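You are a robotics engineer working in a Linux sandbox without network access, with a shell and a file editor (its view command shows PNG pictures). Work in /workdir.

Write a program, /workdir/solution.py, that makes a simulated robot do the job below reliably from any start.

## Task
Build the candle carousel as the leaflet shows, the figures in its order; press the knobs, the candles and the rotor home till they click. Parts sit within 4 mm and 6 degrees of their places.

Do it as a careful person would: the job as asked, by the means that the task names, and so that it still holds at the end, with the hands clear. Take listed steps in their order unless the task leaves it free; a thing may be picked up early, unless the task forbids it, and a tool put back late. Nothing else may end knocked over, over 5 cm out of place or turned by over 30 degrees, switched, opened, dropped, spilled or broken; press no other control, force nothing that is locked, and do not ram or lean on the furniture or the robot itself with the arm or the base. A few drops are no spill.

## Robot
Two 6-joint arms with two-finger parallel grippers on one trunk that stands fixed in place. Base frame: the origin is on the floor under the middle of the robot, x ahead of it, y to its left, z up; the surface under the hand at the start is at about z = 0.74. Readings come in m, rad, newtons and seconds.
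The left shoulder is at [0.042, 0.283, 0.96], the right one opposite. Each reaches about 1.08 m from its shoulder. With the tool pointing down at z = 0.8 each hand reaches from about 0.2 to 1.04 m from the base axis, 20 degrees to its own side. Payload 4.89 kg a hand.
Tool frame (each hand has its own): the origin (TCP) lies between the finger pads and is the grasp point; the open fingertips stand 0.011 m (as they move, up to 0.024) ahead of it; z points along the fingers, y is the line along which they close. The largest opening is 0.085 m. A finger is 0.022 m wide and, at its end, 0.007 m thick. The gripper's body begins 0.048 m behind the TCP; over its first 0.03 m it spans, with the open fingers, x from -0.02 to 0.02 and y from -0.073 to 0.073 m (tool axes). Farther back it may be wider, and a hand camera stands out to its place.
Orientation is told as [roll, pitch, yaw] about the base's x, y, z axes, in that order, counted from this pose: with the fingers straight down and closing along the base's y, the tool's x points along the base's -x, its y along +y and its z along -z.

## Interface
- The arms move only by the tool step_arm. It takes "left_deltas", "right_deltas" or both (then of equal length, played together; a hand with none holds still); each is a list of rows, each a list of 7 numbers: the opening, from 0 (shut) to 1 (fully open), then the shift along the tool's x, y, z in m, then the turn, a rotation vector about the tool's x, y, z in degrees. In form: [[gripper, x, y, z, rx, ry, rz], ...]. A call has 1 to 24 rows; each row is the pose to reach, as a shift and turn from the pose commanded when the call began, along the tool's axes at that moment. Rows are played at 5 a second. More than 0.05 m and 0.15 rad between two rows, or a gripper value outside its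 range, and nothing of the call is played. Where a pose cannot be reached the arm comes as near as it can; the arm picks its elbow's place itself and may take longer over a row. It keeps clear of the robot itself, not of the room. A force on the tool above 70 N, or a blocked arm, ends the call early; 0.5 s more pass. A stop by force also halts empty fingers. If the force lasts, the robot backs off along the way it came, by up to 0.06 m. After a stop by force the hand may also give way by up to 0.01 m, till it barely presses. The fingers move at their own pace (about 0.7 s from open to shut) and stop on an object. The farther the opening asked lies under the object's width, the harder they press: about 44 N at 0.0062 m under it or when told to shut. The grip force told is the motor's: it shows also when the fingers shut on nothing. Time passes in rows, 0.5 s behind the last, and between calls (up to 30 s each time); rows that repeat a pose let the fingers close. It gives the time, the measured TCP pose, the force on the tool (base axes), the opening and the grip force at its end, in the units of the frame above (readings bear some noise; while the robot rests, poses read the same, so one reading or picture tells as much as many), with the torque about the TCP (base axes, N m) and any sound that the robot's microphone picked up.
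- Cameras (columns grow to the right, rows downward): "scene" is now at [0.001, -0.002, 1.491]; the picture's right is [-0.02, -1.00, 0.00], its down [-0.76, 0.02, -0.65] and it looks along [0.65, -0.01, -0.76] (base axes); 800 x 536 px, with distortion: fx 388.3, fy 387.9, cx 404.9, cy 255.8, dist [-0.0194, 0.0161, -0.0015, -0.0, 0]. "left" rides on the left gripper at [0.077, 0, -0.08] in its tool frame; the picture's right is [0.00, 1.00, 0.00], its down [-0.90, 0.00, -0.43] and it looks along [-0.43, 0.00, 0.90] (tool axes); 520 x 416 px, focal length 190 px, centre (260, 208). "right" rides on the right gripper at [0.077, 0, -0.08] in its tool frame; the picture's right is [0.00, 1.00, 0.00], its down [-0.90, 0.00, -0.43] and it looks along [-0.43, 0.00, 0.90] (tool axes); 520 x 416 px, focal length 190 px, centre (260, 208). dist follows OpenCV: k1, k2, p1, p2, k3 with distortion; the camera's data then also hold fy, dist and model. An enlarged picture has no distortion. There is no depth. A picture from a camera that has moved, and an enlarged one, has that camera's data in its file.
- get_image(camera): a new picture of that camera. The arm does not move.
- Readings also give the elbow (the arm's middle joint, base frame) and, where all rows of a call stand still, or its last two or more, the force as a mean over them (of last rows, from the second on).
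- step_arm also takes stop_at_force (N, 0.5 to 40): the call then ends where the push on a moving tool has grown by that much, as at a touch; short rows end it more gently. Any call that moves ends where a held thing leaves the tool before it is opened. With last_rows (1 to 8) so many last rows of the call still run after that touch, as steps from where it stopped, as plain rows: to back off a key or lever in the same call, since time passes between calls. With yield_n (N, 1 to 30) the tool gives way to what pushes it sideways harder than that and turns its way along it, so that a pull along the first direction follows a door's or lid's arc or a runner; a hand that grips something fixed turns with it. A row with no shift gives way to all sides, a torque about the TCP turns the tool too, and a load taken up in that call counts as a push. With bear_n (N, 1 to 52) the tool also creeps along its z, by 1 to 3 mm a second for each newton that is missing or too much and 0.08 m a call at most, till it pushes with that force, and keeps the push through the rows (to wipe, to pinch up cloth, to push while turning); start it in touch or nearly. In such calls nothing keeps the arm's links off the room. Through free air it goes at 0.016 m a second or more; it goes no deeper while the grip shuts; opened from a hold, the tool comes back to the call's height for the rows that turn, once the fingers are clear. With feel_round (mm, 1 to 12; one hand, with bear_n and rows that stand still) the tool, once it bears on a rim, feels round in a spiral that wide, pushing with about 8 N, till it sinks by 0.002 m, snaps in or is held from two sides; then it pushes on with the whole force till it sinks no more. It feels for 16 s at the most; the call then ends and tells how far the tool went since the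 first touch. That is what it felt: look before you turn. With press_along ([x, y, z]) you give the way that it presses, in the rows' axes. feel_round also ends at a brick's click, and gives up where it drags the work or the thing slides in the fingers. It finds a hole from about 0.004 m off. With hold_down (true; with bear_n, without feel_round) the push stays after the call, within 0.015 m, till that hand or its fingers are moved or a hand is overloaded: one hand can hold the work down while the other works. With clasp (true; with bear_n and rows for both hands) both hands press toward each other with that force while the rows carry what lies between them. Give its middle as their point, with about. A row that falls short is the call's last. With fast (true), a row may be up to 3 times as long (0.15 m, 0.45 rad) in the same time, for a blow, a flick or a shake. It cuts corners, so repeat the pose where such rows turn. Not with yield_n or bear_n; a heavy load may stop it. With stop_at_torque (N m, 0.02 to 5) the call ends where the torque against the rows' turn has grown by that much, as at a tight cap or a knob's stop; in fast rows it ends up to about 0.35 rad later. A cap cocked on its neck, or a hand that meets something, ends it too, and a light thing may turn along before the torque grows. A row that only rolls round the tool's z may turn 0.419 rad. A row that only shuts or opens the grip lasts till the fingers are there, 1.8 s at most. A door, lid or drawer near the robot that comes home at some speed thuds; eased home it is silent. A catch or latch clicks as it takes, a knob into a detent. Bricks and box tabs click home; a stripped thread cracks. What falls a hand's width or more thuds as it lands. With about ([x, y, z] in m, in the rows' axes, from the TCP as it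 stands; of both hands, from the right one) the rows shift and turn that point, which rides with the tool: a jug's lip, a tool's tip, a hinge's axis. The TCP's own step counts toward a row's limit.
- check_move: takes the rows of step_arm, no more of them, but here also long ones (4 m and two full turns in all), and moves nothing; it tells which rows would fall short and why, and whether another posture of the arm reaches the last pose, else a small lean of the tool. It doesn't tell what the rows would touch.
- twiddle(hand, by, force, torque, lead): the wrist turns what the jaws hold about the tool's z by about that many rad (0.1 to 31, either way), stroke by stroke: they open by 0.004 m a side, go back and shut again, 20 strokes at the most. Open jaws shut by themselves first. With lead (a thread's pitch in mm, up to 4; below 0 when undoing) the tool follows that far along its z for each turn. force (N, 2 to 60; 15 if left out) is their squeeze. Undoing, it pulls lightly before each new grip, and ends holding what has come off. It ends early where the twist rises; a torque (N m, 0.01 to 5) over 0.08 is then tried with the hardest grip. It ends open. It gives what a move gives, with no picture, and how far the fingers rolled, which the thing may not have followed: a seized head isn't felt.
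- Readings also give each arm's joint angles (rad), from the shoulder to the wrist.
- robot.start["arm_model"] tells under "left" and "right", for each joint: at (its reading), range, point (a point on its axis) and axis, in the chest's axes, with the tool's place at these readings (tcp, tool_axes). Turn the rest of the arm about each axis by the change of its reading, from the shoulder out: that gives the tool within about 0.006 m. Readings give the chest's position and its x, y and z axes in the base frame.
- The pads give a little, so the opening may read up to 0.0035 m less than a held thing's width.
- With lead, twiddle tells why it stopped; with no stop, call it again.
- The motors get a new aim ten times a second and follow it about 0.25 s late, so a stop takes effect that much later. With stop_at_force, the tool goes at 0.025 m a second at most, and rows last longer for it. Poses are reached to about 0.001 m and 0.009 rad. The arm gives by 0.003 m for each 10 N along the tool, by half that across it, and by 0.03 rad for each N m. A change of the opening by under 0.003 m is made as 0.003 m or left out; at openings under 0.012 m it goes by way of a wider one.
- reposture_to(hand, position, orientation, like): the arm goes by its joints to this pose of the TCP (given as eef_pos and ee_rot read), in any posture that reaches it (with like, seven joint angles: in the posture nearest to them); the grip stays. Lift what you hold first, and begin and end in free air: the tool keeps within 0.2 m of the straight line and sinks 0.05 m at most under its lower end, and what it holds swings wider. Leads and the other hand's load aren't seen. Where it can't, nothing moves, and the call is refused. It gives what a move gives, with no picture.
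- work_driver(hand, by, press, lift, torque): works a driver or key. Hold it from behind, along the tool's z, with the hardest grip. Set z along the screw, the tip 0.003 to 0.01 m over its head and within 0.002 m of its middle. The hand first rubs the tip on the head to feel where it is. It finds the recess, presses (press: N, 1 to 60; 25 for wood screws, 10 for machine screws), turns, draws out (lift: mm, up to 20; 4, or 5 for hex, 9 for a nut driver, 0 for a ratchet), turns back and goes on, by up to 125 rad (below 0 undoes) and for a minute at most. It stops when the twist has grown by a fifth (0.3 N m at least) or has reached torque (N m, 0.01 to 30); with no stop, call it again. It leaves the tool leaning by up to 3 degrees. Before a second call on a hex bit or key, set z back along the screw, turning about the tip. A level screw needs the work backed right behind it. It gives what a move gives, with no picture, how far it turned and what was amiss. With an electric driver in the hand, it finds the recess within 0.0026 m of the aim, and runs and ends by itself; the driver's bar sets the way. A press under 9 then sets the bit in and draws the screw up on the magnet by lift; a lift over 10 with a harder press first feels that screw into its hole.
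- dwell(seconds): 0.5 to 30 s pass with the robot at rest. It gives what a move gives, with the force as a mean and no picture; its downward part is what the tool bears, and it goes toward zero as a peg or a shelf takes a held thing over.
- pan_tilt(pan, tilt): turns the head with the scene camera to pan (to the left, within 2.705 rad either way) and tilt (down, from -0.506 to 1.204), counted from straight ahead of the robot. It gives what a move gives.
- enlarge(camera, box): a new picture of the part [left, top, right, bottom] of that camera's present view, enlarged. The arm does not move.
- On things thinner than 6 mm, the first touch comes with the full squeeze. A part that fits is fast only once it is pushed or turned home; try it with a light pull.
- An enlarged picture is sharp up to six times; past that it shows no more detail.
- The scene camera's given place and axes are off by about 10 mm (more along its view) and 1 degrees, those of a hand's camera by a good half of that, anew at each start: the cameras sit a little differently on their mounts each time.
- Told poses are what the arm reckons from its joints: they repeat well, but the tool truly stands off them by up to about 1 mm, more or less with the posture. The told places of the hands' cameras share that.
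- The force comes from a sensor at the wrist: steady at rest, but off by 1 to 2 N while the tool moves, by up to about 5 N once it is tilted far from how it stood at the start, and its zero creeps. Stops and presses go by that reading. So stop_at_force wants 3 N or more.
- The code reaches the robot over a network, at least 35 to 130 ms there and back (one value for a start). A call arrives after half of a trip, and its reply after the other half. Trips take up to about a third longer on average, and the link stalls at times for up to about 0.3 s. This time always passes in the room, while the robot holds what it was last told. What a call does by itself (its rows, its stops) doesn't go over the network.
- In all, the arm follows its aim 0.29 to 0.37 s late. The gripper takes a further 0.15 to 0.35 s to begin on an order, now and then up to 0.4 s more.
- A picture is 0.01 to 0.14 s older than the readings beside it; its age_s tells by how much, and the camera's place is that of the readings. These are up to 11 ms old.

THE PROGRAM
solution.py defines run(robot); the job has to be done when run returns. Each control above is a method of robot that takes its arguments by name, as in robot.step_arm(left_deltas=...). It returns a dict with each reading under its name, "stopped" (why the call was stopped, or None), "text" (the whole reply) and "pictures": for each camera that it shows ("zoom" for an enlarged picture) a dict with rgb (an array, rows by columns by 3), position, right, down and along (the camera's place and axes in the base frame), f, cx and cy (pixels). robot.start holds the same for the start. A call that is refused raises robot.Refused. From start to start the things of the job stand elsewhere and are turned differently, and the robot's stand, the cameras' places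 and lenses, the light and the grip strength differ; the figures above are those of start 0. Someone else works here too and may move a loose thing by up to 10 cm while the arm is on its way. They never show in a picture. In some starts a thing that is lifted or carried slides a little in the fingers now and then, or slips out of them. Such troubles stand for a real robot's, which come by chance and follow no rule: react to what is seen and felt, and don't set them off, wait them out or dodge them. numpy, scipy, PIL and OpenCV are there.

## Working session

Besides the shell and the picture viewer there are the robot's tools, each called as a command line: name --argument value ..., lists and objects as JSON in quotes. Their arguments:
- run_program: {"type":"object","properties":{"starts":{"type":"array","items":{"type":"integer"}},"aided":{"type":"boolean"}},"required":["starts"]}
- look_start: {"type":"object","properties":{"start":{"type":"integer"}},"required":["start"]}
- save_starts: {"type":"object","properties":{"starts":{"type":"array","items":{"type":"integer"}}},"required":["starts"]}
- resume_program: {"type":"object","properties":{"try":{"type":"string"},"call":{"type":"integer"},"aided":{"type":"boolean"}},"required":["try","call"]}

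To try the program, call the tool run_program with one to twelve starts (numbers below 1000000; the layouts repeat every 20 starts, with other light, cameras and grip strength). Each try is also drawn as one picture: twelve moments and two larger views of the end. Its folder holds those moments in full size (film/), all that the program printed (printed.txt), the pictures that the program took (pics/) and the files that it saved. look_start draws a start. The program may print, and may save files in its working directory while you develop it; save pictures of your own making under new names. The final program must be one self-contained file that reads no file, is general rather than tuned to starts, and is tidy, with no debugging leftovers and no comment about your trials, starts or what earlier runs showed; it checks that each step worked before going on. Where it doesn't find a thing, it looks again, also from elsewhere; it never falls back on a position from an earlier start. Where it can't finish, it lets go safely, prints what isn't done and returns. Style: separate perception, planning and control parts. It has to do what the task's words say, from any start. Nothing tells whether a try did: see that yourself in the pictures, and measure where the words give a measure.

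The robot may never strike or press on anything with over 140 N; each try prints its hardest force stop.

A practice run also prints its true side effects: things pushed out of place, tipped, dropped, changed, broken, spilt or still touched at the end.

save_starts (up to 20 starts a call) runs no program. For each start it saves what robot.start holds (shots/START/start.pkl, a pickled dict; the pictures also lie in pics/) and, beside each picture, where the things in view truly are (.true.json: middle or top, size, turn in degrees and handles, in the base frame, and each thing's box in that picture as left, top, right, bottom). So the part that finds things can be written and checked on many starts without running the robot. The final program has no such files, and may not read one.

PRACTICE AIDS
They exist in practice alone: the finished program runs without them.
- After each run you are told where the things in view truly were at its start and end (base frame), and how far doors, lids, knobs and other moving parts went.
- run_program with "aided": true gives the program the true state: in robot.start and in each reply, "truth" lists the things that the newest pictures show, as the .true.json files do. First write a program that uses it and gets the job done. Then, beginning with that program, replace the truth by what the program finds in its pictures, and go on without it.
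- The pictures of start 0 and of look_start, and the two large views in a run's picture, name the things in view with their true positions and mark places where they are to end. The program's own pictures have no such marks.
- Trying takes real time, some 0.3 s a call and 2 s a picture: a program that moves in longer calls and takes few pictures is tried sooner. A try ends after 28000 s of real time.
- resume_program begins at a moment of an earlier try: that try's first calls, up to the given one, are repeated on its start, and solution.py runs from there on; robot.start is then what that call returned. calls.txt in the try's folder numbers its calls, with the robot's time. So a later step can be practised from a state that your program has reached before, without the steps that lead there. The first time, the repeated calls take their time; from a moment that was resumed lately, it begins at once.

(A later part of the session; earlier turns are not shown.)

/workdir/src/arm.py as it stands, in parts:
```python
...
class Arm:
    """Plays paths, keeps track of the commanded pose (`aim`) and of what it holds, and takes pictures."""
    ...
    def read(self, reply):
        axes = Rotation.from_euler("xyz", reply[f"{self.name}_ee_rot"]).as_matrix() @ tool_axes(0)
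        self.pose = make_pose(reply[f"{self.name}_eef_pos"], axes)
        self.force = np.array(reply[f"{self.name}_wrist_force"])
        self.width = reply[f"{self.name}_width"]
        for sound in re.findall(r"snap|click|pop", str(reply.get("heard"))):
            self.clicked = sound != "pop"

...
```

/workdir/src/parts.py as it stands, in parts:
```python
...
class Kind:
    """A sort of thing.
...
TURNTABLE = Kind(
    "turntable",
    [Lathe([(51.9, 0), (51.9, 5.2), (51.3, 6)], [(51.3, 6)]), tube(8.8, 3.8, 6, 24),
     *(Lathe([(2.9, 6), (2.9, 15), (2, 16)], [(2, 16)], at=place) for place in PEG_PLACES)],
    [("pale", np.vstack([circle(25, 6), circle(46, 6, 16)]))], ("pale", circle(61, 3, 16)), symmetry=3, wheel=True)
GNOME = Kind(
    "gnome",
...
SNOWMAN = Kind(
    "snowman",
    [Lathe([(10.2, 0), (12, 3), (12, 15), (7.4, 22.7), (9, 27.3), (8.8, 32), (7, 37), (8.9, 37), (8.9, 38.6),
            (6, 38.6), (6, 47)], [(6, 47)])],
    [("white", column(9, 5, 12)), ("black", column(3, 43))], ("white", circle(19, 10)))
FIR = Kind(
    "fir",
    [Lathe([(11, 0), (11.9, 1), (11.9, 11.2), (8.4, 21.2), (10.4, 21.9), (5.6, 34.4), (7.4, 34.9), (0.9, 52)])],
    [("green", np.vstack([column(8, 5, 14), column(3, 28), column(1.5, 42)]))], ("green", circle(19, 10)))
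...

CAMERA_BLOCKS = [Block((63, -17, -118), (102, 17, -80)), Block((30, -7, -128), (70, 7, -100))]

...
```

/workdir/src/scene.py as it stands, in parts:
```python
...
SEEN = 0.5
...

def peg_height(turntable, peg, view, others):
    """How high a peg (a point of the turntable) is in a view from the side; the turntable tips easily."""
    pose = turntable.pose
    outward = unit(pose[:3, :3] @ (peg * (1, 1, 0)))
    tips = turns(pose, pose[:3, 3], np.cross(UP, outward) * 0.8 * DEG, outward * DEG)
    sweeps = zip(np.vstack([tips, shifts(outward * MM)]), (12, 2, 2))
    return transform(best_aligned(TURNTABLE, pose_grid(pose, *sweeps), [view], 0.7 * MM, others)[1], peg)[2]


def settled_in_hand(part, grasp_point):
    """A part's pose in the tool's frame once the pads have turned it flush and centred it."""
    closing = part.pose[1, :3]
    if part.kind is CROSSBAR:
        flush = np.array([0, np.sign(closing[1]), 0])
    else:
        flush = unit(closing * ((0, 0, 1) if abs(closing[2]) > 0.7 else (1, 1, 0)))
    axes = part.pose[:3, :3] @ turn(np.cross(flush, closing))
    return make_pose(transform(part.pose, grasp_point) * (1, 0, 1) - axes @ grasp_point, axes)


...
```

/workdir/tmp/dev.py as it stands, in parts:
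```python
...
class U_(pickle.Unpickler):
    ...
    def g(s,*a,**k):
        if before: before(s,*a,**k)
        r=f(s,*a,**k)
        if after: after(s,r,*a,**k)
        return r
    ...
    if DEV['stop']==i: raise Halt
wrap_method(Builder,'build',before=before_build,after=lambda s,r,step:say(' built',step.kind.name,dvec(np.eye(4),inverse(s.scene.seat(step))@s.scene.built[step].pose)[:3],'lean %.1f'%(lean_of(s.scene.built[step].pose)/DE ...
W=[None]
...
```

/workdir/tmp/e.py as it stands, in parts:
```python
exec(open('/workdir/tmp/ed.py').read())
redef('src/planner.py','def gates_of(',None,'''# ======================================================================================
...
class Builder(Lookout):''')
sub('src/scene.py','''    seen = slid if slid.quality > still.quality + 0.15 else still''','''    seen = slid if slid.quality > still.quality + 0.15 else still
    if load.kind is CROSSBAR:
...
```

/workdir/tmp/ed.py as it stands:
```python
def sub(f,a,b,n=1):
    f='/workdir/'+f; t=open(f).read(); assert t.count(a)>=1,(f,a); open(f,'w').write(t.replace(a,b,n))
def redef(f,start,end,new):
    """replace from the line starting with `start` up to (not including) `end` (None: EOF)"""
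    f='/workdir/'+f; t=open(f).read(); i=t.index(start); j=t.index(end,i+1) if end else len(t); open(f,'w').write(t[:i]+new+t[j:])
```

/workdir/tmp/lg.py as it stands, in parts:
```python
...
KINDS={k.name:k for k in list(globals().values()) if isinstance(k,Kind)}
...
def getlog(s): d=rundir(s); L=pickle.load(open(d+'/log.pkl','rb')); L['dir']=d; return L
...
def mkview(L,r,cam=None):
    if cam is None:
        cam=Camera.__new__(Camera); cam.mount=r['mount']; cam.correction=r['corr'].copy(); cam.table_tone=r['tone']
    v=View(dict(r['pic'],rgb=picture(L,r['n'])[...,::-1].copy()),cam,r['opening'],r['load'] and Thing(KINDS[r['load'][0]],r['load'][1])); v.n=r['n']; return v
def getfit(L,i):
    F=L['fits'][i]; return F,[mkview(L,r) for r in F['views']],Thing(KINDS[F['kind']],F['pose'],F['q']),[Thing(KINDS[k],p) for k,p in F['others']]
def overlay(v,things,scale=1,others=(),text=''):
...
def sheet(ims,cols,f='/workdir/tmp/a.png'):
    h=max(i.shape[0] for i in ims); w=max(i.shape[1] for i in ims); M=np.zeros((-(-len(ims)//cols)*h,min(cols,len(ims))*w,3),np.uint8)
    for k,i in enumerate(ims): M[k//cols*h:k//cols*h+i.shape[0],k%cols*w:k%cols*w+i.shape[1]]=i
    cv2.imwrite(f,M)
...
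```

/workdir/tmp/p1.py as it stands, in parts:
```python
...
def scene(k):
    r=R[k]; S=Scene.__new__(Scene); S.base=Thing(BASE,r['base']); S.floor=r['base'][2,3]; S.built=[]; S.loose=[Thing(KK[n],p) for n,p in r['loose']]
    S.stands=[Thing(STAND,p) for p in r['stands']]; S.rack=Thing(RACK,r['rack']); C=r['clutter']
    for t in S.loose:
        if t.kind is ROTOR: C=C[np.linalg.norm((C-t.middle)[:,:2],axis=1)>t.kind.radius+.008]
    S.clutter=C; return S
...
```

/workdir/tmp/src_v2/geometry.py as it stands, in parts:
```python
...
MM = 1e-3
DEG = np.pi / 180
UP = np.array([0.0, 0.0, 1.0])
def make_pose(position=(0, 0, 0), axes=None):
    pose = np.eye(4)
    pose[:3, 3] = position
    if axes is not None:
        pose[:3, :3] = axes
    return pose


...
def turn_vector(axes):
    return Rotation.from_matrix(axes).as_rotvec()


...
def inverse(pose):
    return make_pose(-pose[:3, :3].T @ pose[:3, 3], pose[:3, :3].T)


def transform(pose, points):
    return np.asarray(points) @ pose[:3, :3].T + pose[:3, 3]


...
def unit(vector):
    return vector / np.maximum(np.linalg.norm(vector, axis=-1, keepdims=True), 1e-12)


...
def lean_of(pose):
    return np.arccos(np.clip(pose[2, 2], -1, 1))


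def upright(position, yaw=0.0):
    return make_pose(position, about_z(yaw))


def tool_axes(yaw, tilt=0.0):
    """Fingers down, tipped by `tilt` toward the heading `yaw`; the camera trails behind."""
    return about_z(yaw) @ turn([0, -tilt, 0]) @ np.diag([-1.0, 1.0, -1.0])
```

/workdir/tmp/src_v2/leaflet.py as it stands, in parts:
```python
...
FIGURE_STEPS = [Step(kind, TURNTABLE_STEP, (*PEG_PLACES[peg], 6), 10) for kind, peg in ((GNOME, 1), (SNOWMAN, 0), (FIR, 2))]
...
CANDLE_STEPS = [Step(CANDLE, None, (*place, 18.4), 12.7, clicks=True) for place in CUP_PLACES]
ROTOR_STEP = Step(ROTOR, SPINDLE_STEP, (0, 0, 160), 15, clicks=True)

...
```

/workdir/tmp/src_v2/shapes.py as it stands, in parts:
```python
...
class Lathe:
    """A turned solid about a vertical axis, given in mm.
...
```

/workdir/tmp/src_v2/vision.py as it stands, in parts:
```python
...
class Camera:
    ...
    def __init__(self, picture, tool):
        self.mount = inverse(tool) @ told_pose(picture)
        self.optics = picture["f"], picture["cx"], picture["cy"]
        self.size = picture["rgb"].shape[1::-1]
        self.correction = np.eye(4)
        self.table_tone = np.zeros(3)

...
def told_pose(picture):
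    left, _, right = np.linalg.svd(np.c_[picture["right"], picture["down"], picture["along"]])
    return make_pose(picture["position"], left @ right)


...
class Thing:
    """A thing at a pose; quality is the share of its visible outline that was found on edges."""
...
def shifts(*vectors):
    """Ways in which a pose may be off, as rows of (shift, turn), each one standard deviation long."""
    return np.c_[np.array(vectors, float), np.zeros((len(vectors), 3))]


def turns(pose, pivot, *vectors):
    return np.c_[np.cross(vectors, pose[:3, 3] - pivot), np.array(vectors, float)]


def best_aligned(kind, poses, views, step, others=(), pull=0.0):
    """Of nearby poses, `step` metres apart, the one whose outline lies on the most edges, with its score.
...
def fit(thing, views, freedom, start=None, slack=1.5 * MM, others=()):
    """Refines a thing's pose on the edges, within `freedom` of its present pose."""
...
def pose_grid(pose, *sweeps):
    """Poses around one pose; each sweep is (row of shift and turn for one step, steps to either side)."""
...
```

```bash
cd /workdir; cat > tmp/h4.py <<'E'
exec(open('/workdir/tmp/lg.py').read().split("if __name__")[0])
for run in sys.argv[1:]:
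  L=getlog(run)
  for hand in('left','right'):
    A=[];b=[];R=[];P=[]
    for n,name,kw,r in L['log']:
        if name!='enlarge': last=r; continue
        h=kw['camera']
        if h!=hand: continue
        T=make_pose(last[h+'_eef_pos'],Rotation.from_euler('xyz',last[h+'_ee_rot']).as_matrix()@tool_axes(0))
        C=told_pose(r['pictures']['zoom']); A.append(np.c_[T[:3,:3],np.eye(3)]); b.append((C-T)[:3,3]*1000); R.append(turn_vector((inverse(T)@C)[:3,:3])/DEG); P.append(T)
    A=np.array(A); b=np.array(b); x=np.linalg.lstsq(A.reshape(-1,6),b.ravel(),rcond=None)[0]; res=b-A@x
    print(run,hand,len(b),'mount',x[:3],'world offset',x[3:],'res sd',res.std(0),'max',abs(res).max(0),'rot',np.mean(R,0),np.std(R,0))
np.set_printoptions(precision=6); print(L['log'][3][3]['pictures']['zoom'], last)
E
python tmp/h4.py 022_start20 022_start21 022_start23 022_start26 | cut -c1-1500
```

```text
022_start20 left 104 mount [ 76.92  -0.02 -80.  ] world offset [-0.62  0.45 -0.14] res sd [0.15 0.15 0.19] max [0.41 0.48 0.52] rot [-19.99 -19.94  88.36] [0.07 0.06 0.04]
022_start20 right 25 mount [ 76.96  -0.02 -79.97] world offset [ 0.96 -0.11  0.66] res sd [0.16 0.14 0.18] max [0.42 0.25 0.47] rot [-20.   -19.93  88.35] [0.07 0.04 0.04]
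022_start21 left 80 mount [ 76.96  -0.01 -79.93] world offset [ 0.13 -0.6  -0.04] res sd [0.17 0.19 0.16] max [0.34 0.49 0.42] rot [-20.01 -19.98  88.31] [0.05 0.06 0.03]
022_start21 right 60 mount [ 77.04  -0.02 -79.66] world offset [-0.43  0.63  0.81] res sd [0.17 0.15 0.16] max [0.5  0.42 0.42] rot [-20.01 -19.98  88.34] [0.05 0.06 0.05]
022_start23 left 101 mount [ 76.89   0.   -79.96] world offset [ 0.75 -0.13 -0.11] res sd [0.18 0.18 0.19] max [0.42 0.83 0.4 ] rot [-20.04 -20.04  88.39] [0.06 0.07 0.05]
022_start23 right 25 mount [ 77.07  -0.06 -79.92] world offset [-0.72 -0.32  0.65] res sd [0.17 0.17 0.16] max [0.39 0.29 0.36] rot [-20.03 -20.05  88.38] [0.06 0.05 0.04]
022_start26 left 63 mount [ 76.95  -0.01 -79.99] world offset [-0.44 -0.75 -0.19] res sd [0.16 0.16 0.17] max [0.4  0.47 0.44] rot [-19.99 -20.06  88.44] [0.05 0.04 0.03]
022_start26 right 268 mount [ 76.9    0.01 -80.02] world offset [0.04 0.99 0.59] res sd [0.17 0.18 0.16] max [0.59 0.45 0.46] rot [-19.96 -20.02  88.43] [0.07 0.07 0.04]
{'position': array([0.397 , 0.3862, 1.2295]), 'right': array([ 0.3449,  0.9387, -0.0052]), 'down': array([ 0.846 , -0.3085,  0.4349]), 'along': array([ 0.4065, -0.1544, -0.9005]), 'f': 344.2, 'cx': 434.5, 'cy': 376.2, 'age_s': 0.122, 'n': 4} {'stopped': None, 'text': "t: 1321.9\nleft_eef_pos: [0.3804, 0.6201, 1.2]\nleft_ee_rot: [-0.003, 0.001, 0.003]\nleft_wrist_force: [0.1, -0.4, -0.4]\nleft_moment: [0.08, 0.02, -0.01]\nleft_width: 0.0853\nleft_grip_force: 0.1\nleft_joint angles: [-0.922, -0.311, 0.0, 1.682, 1.367, 1.571, -0.918]\nleft_elbow: [-0.013, 0.3121, 1.3652]\nright_eef_pos: [0.6912, -0.0963, 0.9367]\nright_ee_rot: [-0.002, 0.241, 0.004]\nright_wrist_force: [15.2, 0.0, 17.8]\nright_moment: [-0.1, -0.06, 0.02]\nright_width: 0.0155\nright_grip_force: 38.1\nright_joint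 angles: [0.264, 0.693, 0.0, 1.115, 1.574, 1.51, 0.253]\nright_elbow: [0.3199, -0.3429, 1.2869]\nright joints allow a turn about the tool's z of: [2.793, -3.316]\nchest position: [0.0, 0.0002, 0.9599]\nchest axes: [[1.0, 0.0, 0.0], [0.0, 1.0, -0.0001], [0.0, 0.0001, 1.0]]\nhead pan, tilt: [-0.096, 0.86]\nheard: pop", 't': 1321.9, 'left_eef_pos': [0.3804, 0.6201, 1.2], 'left_ee_rot': [-0.003, 0.001, 0.003], 'left_wrist_force': [0.1, -0.4, -0.4], 'left_moment': [0.08, 0.02, -0.01], 'left_width': 0.0853, 'left_grip_force': 0.1, 'left_joint angles': [-0.922, -0.311, 0.0, 1.682, 1.367, 1.571, -0.918], 'left_elbow': [-0.013, 0.3121, 1.3652], 'right_eef_pos': [0.6912, -0.0963, 0.9367], 'right_ee_rot': [-0.002, 0.
```

```bash
cd /workdir; awk '/STEP 8/,/sink/' runs/022_start26/full.txt | head -16 | cut -c1-130; python tmp/lg.py 022_start26 $(awk '/STEP 8/,/sink/' runs/022_start26/full.txt | grep "measure_seated post" | head -2 | sed 's/.*fit#\([0-9]*\).*/\1:02/')
```

```text
[413] STEP 8 crossbar 
[413]  plan crossbar right pick -175/-0/0 place -179/-0/0 cost 1.0 
[419]   fit#107 sharpen crossbar q0.95 [ 0.2 -0.7 -0.   0.   0.  -0.1]
[419]   fit#108 measure_resting crossbar q0.95 [ 0. -0. -0.  0. -0. -0.]
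[422]   fit#109 take crossbar q0.95 [-0.2  0.1  0.1 -0.   0.  -0. ]
[422]   fit#110 take crossbar q0.96 [-0.1  0.   0.  -0.   0.  -0. ]
[424]   fit#111 measure_gripped crossbar q0.92 [-0.2 -0.3  0.  -0.1  0.  -0. ]
[431]   fit#112 sharpen base q0.94 [ 0.5 -0.2 -0.1 -0.  -0.  -0.1]
[431]   fit#113 measure_seated spindle q0.85 [ 0.3 -0.2  0.   0.9  0.5  0.1]
[431]   fit#114 measure_seated post q0.58 [-0.7 -0.1  0.  -0.   0.2 -0. ]
[431]   fit#115 measure_seated post q0.91 [-0.  -0.4 -0.   0.6 -3.   0. ]
[433]   fit#116 refined crossbar q0.93 [-0.  -0.  -0.  -0.   0.1  0. ]
[433]   fit#117 refined crossbar q0.92 [-0.  -0.  -0.2 -0.   0.3  0. ]
[433]   fit#118 measure_held crossbar q0.93 [-0.  -0.   0.  -0.   0.1 -0. ]
[438]   sink True F [ 0.7  0.3 -0.1] part [ -5.6 -12.6 194.5]
[556] STEP 8 crossbar 
```

View /workdir/tmp/a.png

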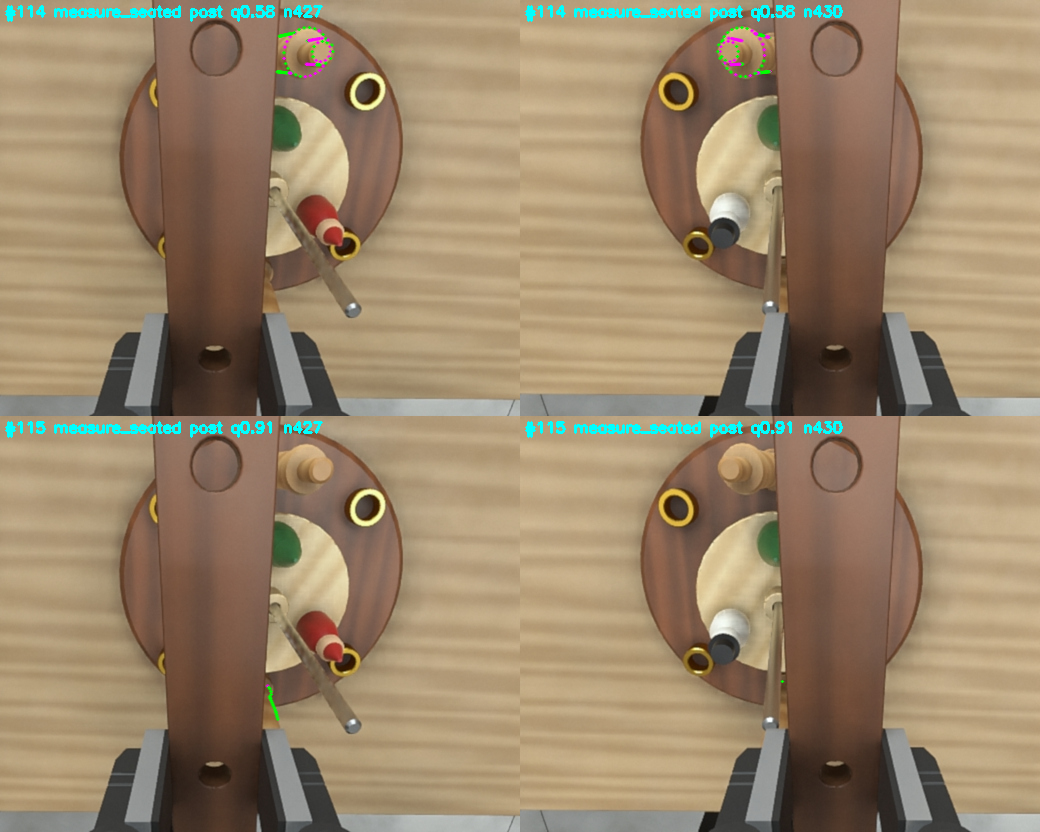

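```bash
cd /workdir; ls runs/022_start26 runs/021_start6 | head -70; ls runs/022_start26/film 2>/dev/null | head; cat runs/022_start26/printed.txt | tail -5; ls runs/*.png runs/*/*.png 2>/dev/null | tail
```

```text
runs/021_start6:
calls.txt
film.png
full.txt
log.pkl
printed.txt
solution.py
state_0.pkl
state_1.pkl
state_6.pkl
state_7.pkl
state_8.pkl
state_9.pkl
state_err.pkl

runs/022_start26:
calls.txt
film
film.png
full.txt
log.pkl
pics
printed.txt
solution.py
state_0.pkl
state_1.pkl
state_10.pkl
state_11.pkl
state_12.pkl
state_13.pkl
state_14.pkl
state_15.pkl
state_2.pkl
state_3.pkl
state_4.pkl
state_5.pkl
state_6.pkl
state_7.pkl
state_8.pkl
state_9.pkl
state_r1.pkl
state_r2.pkl
state_r3.pkl
state_r4.pkl
state_r5.pkl
state_r6.pkl
stock_1.pkl
stock_2.pkl
00_0s.png
01_35s.png
02_99s.png
03_144s.png
04_203s.png
05_297s.png
06_456s.png
07_633s.png
08_834s.png
09_977s.png
Trouble: the base is not where it was.
Trouble: the arm did not arrive.
END t=1322 open ['rotor']

real 2075 s, calls 1013
runs/019_start0/film.png
runs/019_start2/film.png
runs/020_start6/film.png
runs/020_start9/film.png
runs/021_start6/film.png
runs/021_start9/film.png
runs/022_start20/film.png
runs/022_start21/film.png
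runs/022_start23/film.png
runs/022_start26/film.png
```

View /workdir/start0/pics/000_scene.png

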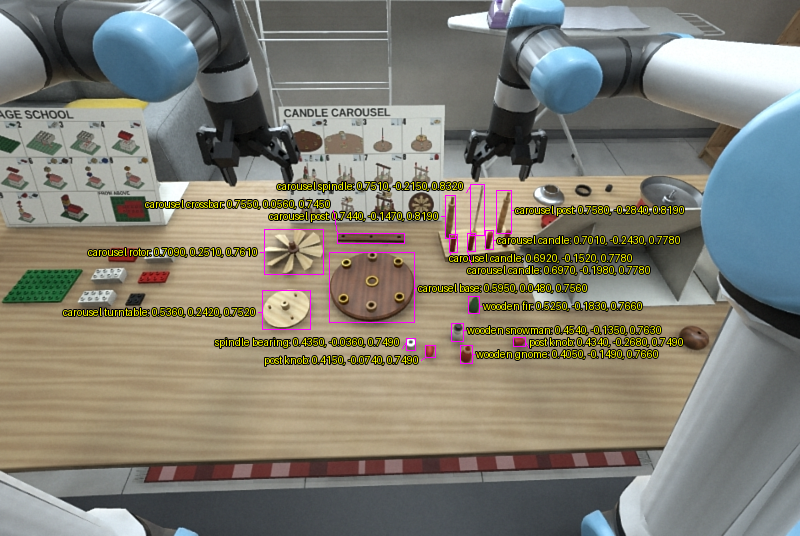

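```bash
cd /workdir; cp -r src tmp/src_v3
cat > tmp/e1.py <<'E'
exec(open('/workdir/tmp/ed.py').read())
sub('src/parts.py','''GNOME = Kind(''','''PEG = Kind("peg", [Lathe([(2.9, 0), (2.9, 9), (2, 10)], [(2.9, 0), (2, 10)])], [])
GNOME = Kind(''')
sub('src/parts.py','CAMERA_BLOCKS =','CAMERA_PLACE = np.array([0.077, 0, -0.08])\nCAMERA_BLOCKS =')
sub('src/vision.py','self.mount = inverse(tool) @ told_pose(picture)','self.mount = make_pose(CAMERA_PLACE, (inverse(tool) @ told_pose(picture))[:3, :3])')
sub('src/leaflet.py','(0, 0, 160), 15, clicks','(0, 0, 163), 12, clicks')
redef('src/scene.py','def peg_height(','def settled_in_hand','''def measure_tipped(turntable, place, views, others):
    """Measures the turntable, which tips and turns at the lightest touch, most exactly at the peg at this place."""
    pose = turntable.pose
    pivot, outward = transform(pose, -UP * 12 * MM), unit(pose[:3, :3] @ (place * (1, 1, 0)))
    onward = np.cross(pose[:3, 2], outward)
    ways = np.vstack([turns(pose, pivot, onward * 0.7 * DEG, outward * 0.8 * DEG), shifts(outward * MM, onward * MM)])
    start = best_aligned(TURNTABLE, pose_grid(pose, *zip(ways, (10, 4, 2, 1))), views, 0.7 * MM, others, pull=10)[1]
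    freedom = np.vstack([ways * [[5], [4], [1], [1]], shifts(UP * 0.3 * MM), turns(pose, pivot, pose[:3, 2] * 2 * DEG)])
    seen = fit(turntable, views, freedom, start, MM, others)
    peg = seen.pose @ upright(place)
    start = best_aligned(PEG, pose_grid(peg, (shifts(onward * 0.5 * MM)[0], 10)), views, 0.5 * MM, others, pull=10)[1]
    found = fit(Thing(PEG, peg), views, shifts(onward * 3 * MM, outward * 0.3 * MM, UP * 0.2 * MM), start, MM, others)
    if found.quality > SEEN:
        yaw = (found.pose - peg)[:3, 3] @ onward / np.hypot(*place[:2])
        seen.pose = seen.pose @ upright((0, 0, 0), yaw)
        seen.pose[:3, 3] += found.pose[:3, 3] - transform(seen.pose, place)
    return seen


''')
E
python tmp/e1.py; cat > tmp/h5.py <<'E'
exec(open('/workdir/tmp/lg.py').read().split("if __name__")[0])
import scene as S
run=sys.argv[1]; L=getlog(run); F=L['fits']; ims=[]
for i,f in enumerate(F):
    if f['kind']=='turntable' and f['who']=='measure_seated' and len(f['views'])==5:
        F0,V,t,o=getfit(L,i); name=V[-1].rec if hasattr(V[-1],'rec') else None
        r=f['views'][-1]; kind=KINDS[r['load'][0]]; step=[s for s in FIGURE_STEPS if s.kind is kind][0]; place=np.array(step.place)*MM
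        o=[x for x in o if x.kind not in(GNOME,SNOWMAN,FIR)]; figs=[(x.kind,inverse(t.pose)@x.pose) for x in getfit(L,i)[3] if x.kind in(GNOME,SNOWMAN,FIR) and np.linalg.norm(x.middle-t.middle)<.07]
        def report(tag,t2,v,t0):
            foot=(v.tool@r['load'][1])[:3,3]; tip=transform(t2.pose,place+UP*10*MM); out=unit(t2.pose[:3,:3]@(place*(1,1,0))); ax=t2.pose[:3,2]; on=np.cross(ax,out); d=(foot-tip)*1000
            print(tag,kind.name,'q%.2f'%t2.quality,'fig-peg out/on/up',np.array([d@out,d@on,d@ax]),'tip moved',np.array([(tip-transform(t0.pose,place+UP*10*MM))@a for a in(out,on,UP)])*1000,'h %.1f'%((tip[2]-t2.pose[2,3])*1000-16),'lean %.1f'%(lean_of(t2.pose)/DEG))
        oth=lambda t:o+[Thing(k,t.pose@p) for k,p in figs]
        t0=time.time(); t2=S.measure_tipped(t,place,V,oth(t)); report('all  ',t2,V[-1],t); ims.append(overlay(V[-1],[t2],1,oth(t2),'n%d all'%V[-1].n))
        t3=S.measure_tipped(t2,place,V[-1:],oth(t2)); report('close',t3,V[-1],t2)
        nxt=min([g['n'] for g in F[i+1:]]+[1e9]); cam=V[-1].camera; cur=t2
        for n,name,kw,rep in L['log']:
            if f['n']<n<nxt and name=='enlarge':
                rr=dict(r,n=n,pic=rep['pictures']['zoom']); v=mkview(L,rr,cam)
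                if np.linalg.norm((v.tool@r['load'][1])[:3,3]-transform(cur.pose,place))>.02: break
                t0=time.time(); cur=S.measure_tipped(cur,place,[v],oth(cur)); report('n%d %.1fs'%(n,time.time()-t0),cur,v,t2); ims.append(overlay(v,[cur],1,oth(cur),'n%d'%n))
sheet([cv2.resize(i,None,fx=.75,fy=.75,interpolation=cv2.INTER_AREA) for i in ims[:12]],4)
E
python tmp/h5.py 022_start26; python tmp/h5.py 022_start23;  python tmp/h5.py 022_start21
```

```text
all   gnome q0.80 fig-peg out/on/up [-1.49  0.09 12.7 ] tip moved [ 0.33 -0.03  1.55] h -0.6 lean 0.9
close gnome q0.87 fig-peg out/on/up [-1.25 -0.01 12.6 ] tip moved [-0.09  0.08  0.12] h -0.1 lean 0.3
n212 0.1s gnome q0.65 fig-peg out/on/up [-1.29  0.64  0.79] tip moved [-0.27 -0.21 -0.21] h -0.7 lean 1.1
n219 0.1s gnome q0.77 fig-peg out/on/up [-3.11  1.53  3.1 ] tip moved [ 1.02 -0.95 -2.21] h -2.5 lean 3.9
n224 0.1s gnome q0.85 fig-peg out/on/up [-3.52  1.64 -0.43] tip moved [ 3.08 -0.69 -5.43] h -5.9 lean 9.1
n229 0.1s gnome q0.70 fig-peg out/on/up [-2.87  0.85  3.63] tip moved [ 0.35 -0.52 -2.68] h -3.4 lean 5.3
n234 0.1s gnome q0.85 fig-peg out/on/up [-3.7   0.79 -0.5 ] tip moved [ 2.17 -0.69 -4.88] h -5.3 lean 8.2
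n239 0.1s gnome q0.79 fig-peg out/on/up [-2.03 -0.83  3.58] tip moved [ 0.48 -0.52 -2.64] h -3.0 lean 4.8
n244 0.1s gnome q0.72 fig-peg out/on/up [-2.84 -0.31 -0.28] tip moved [ 1.73 -0.55 -4.52] h -5.1 lean 8.0
n249 0.1s gnome q0.71 fig-peg out/on/up [-0.67  0.5   3.52] tip moved [ 0.6  -0.68 -2.84] h -3.4 lean 5.3
n254 0.1s gnome q0.67 fig-peg out/on/up [-0.14  0.52 -2.3 ] tip moved [ 0.51 -0.57 -2.95] h -3.4 lean 5.3
all   snowman q0.73 fig-peg out/on/up [-0.04  0.05 13.33] tip moved [ 0.29 -0.11  1.51] h 1.8 lean 6.4
close snowman q0.83 fig-peg out/on/up [-0.04 -0.13 13.  ] tip moved [0.14 0.19 0.32] h 2.2 lean 6.6
n288 0.1s snowman q0.72 fig-peg out/on/up [ 0.3  -0.98  0.94] tip moved [ 0.06  0.27 -0.22] h 1.5 lean 6.2
n293 0.1s snowman q0.67 fig-peg out/on/up [ 0.18 -0.82 -4.12] tip moved [ 0.53  0.46 -0.74] h 1.0 lean 5.1
all   fir q0.67 fig-peg out/on/up [-0.39  3.   13.91] tip moved [-0.14 -0.12  0.51] h 1.5 lean 4.2
close fir q0.81 fig-peg out/on/up [-0.42  2.61 13.3 ] tip moved [0.16 0.54 0.62] h 1.8 lean 4.9
n326 0.1s fir q0.75 fig-peg out/on/up [-0.33  1.16  1.38] tip moved [0.16 0.63 0.61] h 1.9 lean 5.1
n331 0.1s fir q0.74 fig-peg out/on/up [-0.62  0.32 -4.42] tip moved [0.14 1.2  0.75] h 2.0 lean 5.0
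all   gnome q0.86 fig-peg out/on/up [-0.83  0.8  13.02] tip moved [ 0.26 -0.04  1.3 ] h -2.2 lean 3.8
close gnome q0.91 fig-peg out/on/up [-0.88  0.8  12.86] tip moved [0.14 0.01 0.15] h -2.0 lean 3.4
n284 0.1s gnome q0.85 fig-peg out/on/up [-0.06  0.55  0.79] tip moved [-0.13 -0.13  0.25] h -2.1 lean 3.6
n290 0.1s gnome q0.87 fig-peg out/on/up [-1.52  0.38  1.72] tip moved [ 0.62 -0.41 -0.3 ] h -2.6 lean 4.3
n295 0.1s gnome q0.48 fig-peg out/on/up [-5.81  0.29 -2.28] tip moved [ 4.86 -0.24 -3.64] h -5.7 lean 8.9
n299 0.1s gnome q0.83 fig-peg out/on/up [-6.82 -0.71  5.05] tip moved [ 6.24 -0.21 -5.1 ] h -7.3 lean 11.2
n304 0.1s gnome q0.70 fig-peg out/on/up [-7.06 -1.11 -0.47] tip moved [ 6.74  0.02 -5.78] h -8.2 lean 12.6
all   gnome q0.88 fig-peg out/on/up [-0.17 -0.12 13.66] tip moved [0.25 0.01 1.09] h 0.3 lean 0.5
close gnome q0.94 fig-peg out/on/up [-0.28 -0.18 13.47] tip moved [0.21 0.07 0.19] h 0.6 lean 1.0
n266 0.1s gnome q0.92 fig-peg out/on/up [-0.22 -0.26  1.07] tip moved [0.13 0.14 0.35] h 0.6 lean 0.9
n271 0.1s gnome q0.88 fig-peg out/on/up [-1.33 -0.31 -4.91] tip moved [0.21 0.23 0.37] h 0.7 lean 1.1
all   snowman q0.76 fig-peg out/on/up [-0.42  0.62 13.7 ] tip moved [ 0.04 -0.01  1.02] h 0.6 lean 5.3
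close snowman q0.86 fig-peg out/on/up [-0.57  0.39 13.29] tip moved [0.31 0.23 0.39] h 1.0 lean 5.5
n304 0.1s snowman q0.80 fig-peg out/on/up [-0.87  1.41  1.6 ] tip moved [0.52 0.03 0.49] h 1.1 lean 5.4
n309 0.1s snowman q0.82 fig-peg out/on/up [-3.54  1.35  0.1 ] tip moved [ 3.93  0.37 -4.35] h -3.7 lean 8.2
n313 0.1s snowman q0.86 fig-peg out/on/up [-3.56  1.17  3.08] tip moved [ 1.92 -0.2  -1.86] h -1.3 lean 5.2
n318 0.1s snowman q0.81 fig-peg out/on/up [-4.66  1.13 -0.01] tip moved [ 4.44 -0.35 -4.97] h -4.4 lean 8.8
n323 0.1s snowman q0.79 fig-peg out/on/up [-2.86  2.2   3.71] tip moved [ 1.92 -0.66 -1.98] h -1.7 lean 5.8
n328 0.1s snowman q0.80 fig-peg out/on/up [-4.83  1.74  0.01] tip moved [ 3.68 -0.39 -4.29] h -4.0 lean 8.4
n333 0.1s snowman q0.74 fig-peg out/on/up [-2.58  2.49  3.15] tip moved [ 1.89 -0.56 -2.14] h -2.0 lean 6.3
n338 0.1s snowman q0.83 fig-peg out/on/up [-4.17  2.88  0.09] tip moved [ 4.43 -0.34 -5.25] h -5.0 lean 9.6
n342 0.1s snowman q0.77 fig-peg out/on/up [-3.98  1.    3.7 ] tip moved [ 1.85 -0.42 -2.05] h -1.9 lean 6.3
n347 0.1s snowman q0.76 fig-peg out/on/up [-4.54  0.71  0.06] tip moved [ 3.77 -0.39 -4.8 ] h -4.6 lean 9.2
n352 0.1s snowman q0.77 fig-peg out/on/up [-4.09  3.37  4.57] tip moved [ 1.94 -0.84 -2.23] h -2.1 lean 6.3
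n357 0.1s snowman q0.75 fig-peg out/on/up [-4.26  3.88  0.3 ] tip moved [ 3.44 -1.6  -4.73] h -4.7 lean 8.8
n362 0.1s snowman q0.78 fig-peg out/on/up [-4.99  1.98  4.11] tip moved [ 1.93 -1.29 -2.23] h -2.1 lean 6.5
n367 0.1s snowman q0.77 fig-peg out/on/up [-5.09  1.96  0.18] tip moved [ 3.51 -1.25 -4.86] h -4.7 lean 9.3
n372 0.1s snowman q0.75 fig-peg out/on/up [-0.99  1.44  4.39] tip moved [ 2.11 -1.31 -2.42] h -2.4 lean 6.6
n377 0.1s snowman q0.77 fig-peg out/on/up [-1.65  1.59  0.39] tip moved [ 3.1  -0.78 -4.23] h -4.1 lean 8.7Traceback (most recent call last):
  File "/workdir/tmp/h5.py", line 7, in <module>
    r=f['views'][-1]; kind=KINDS[r['load'][0]]; step=[s for s in FIGURE_STEPS if s.kind is kind][0]; place=np.array(step.place)*MM
                                                     ~~~~~~~~~~~~~~~~~~~~~~~~~~~~~~~~~~~~~~~~~~~^^^
IndexError: list index out of range
```

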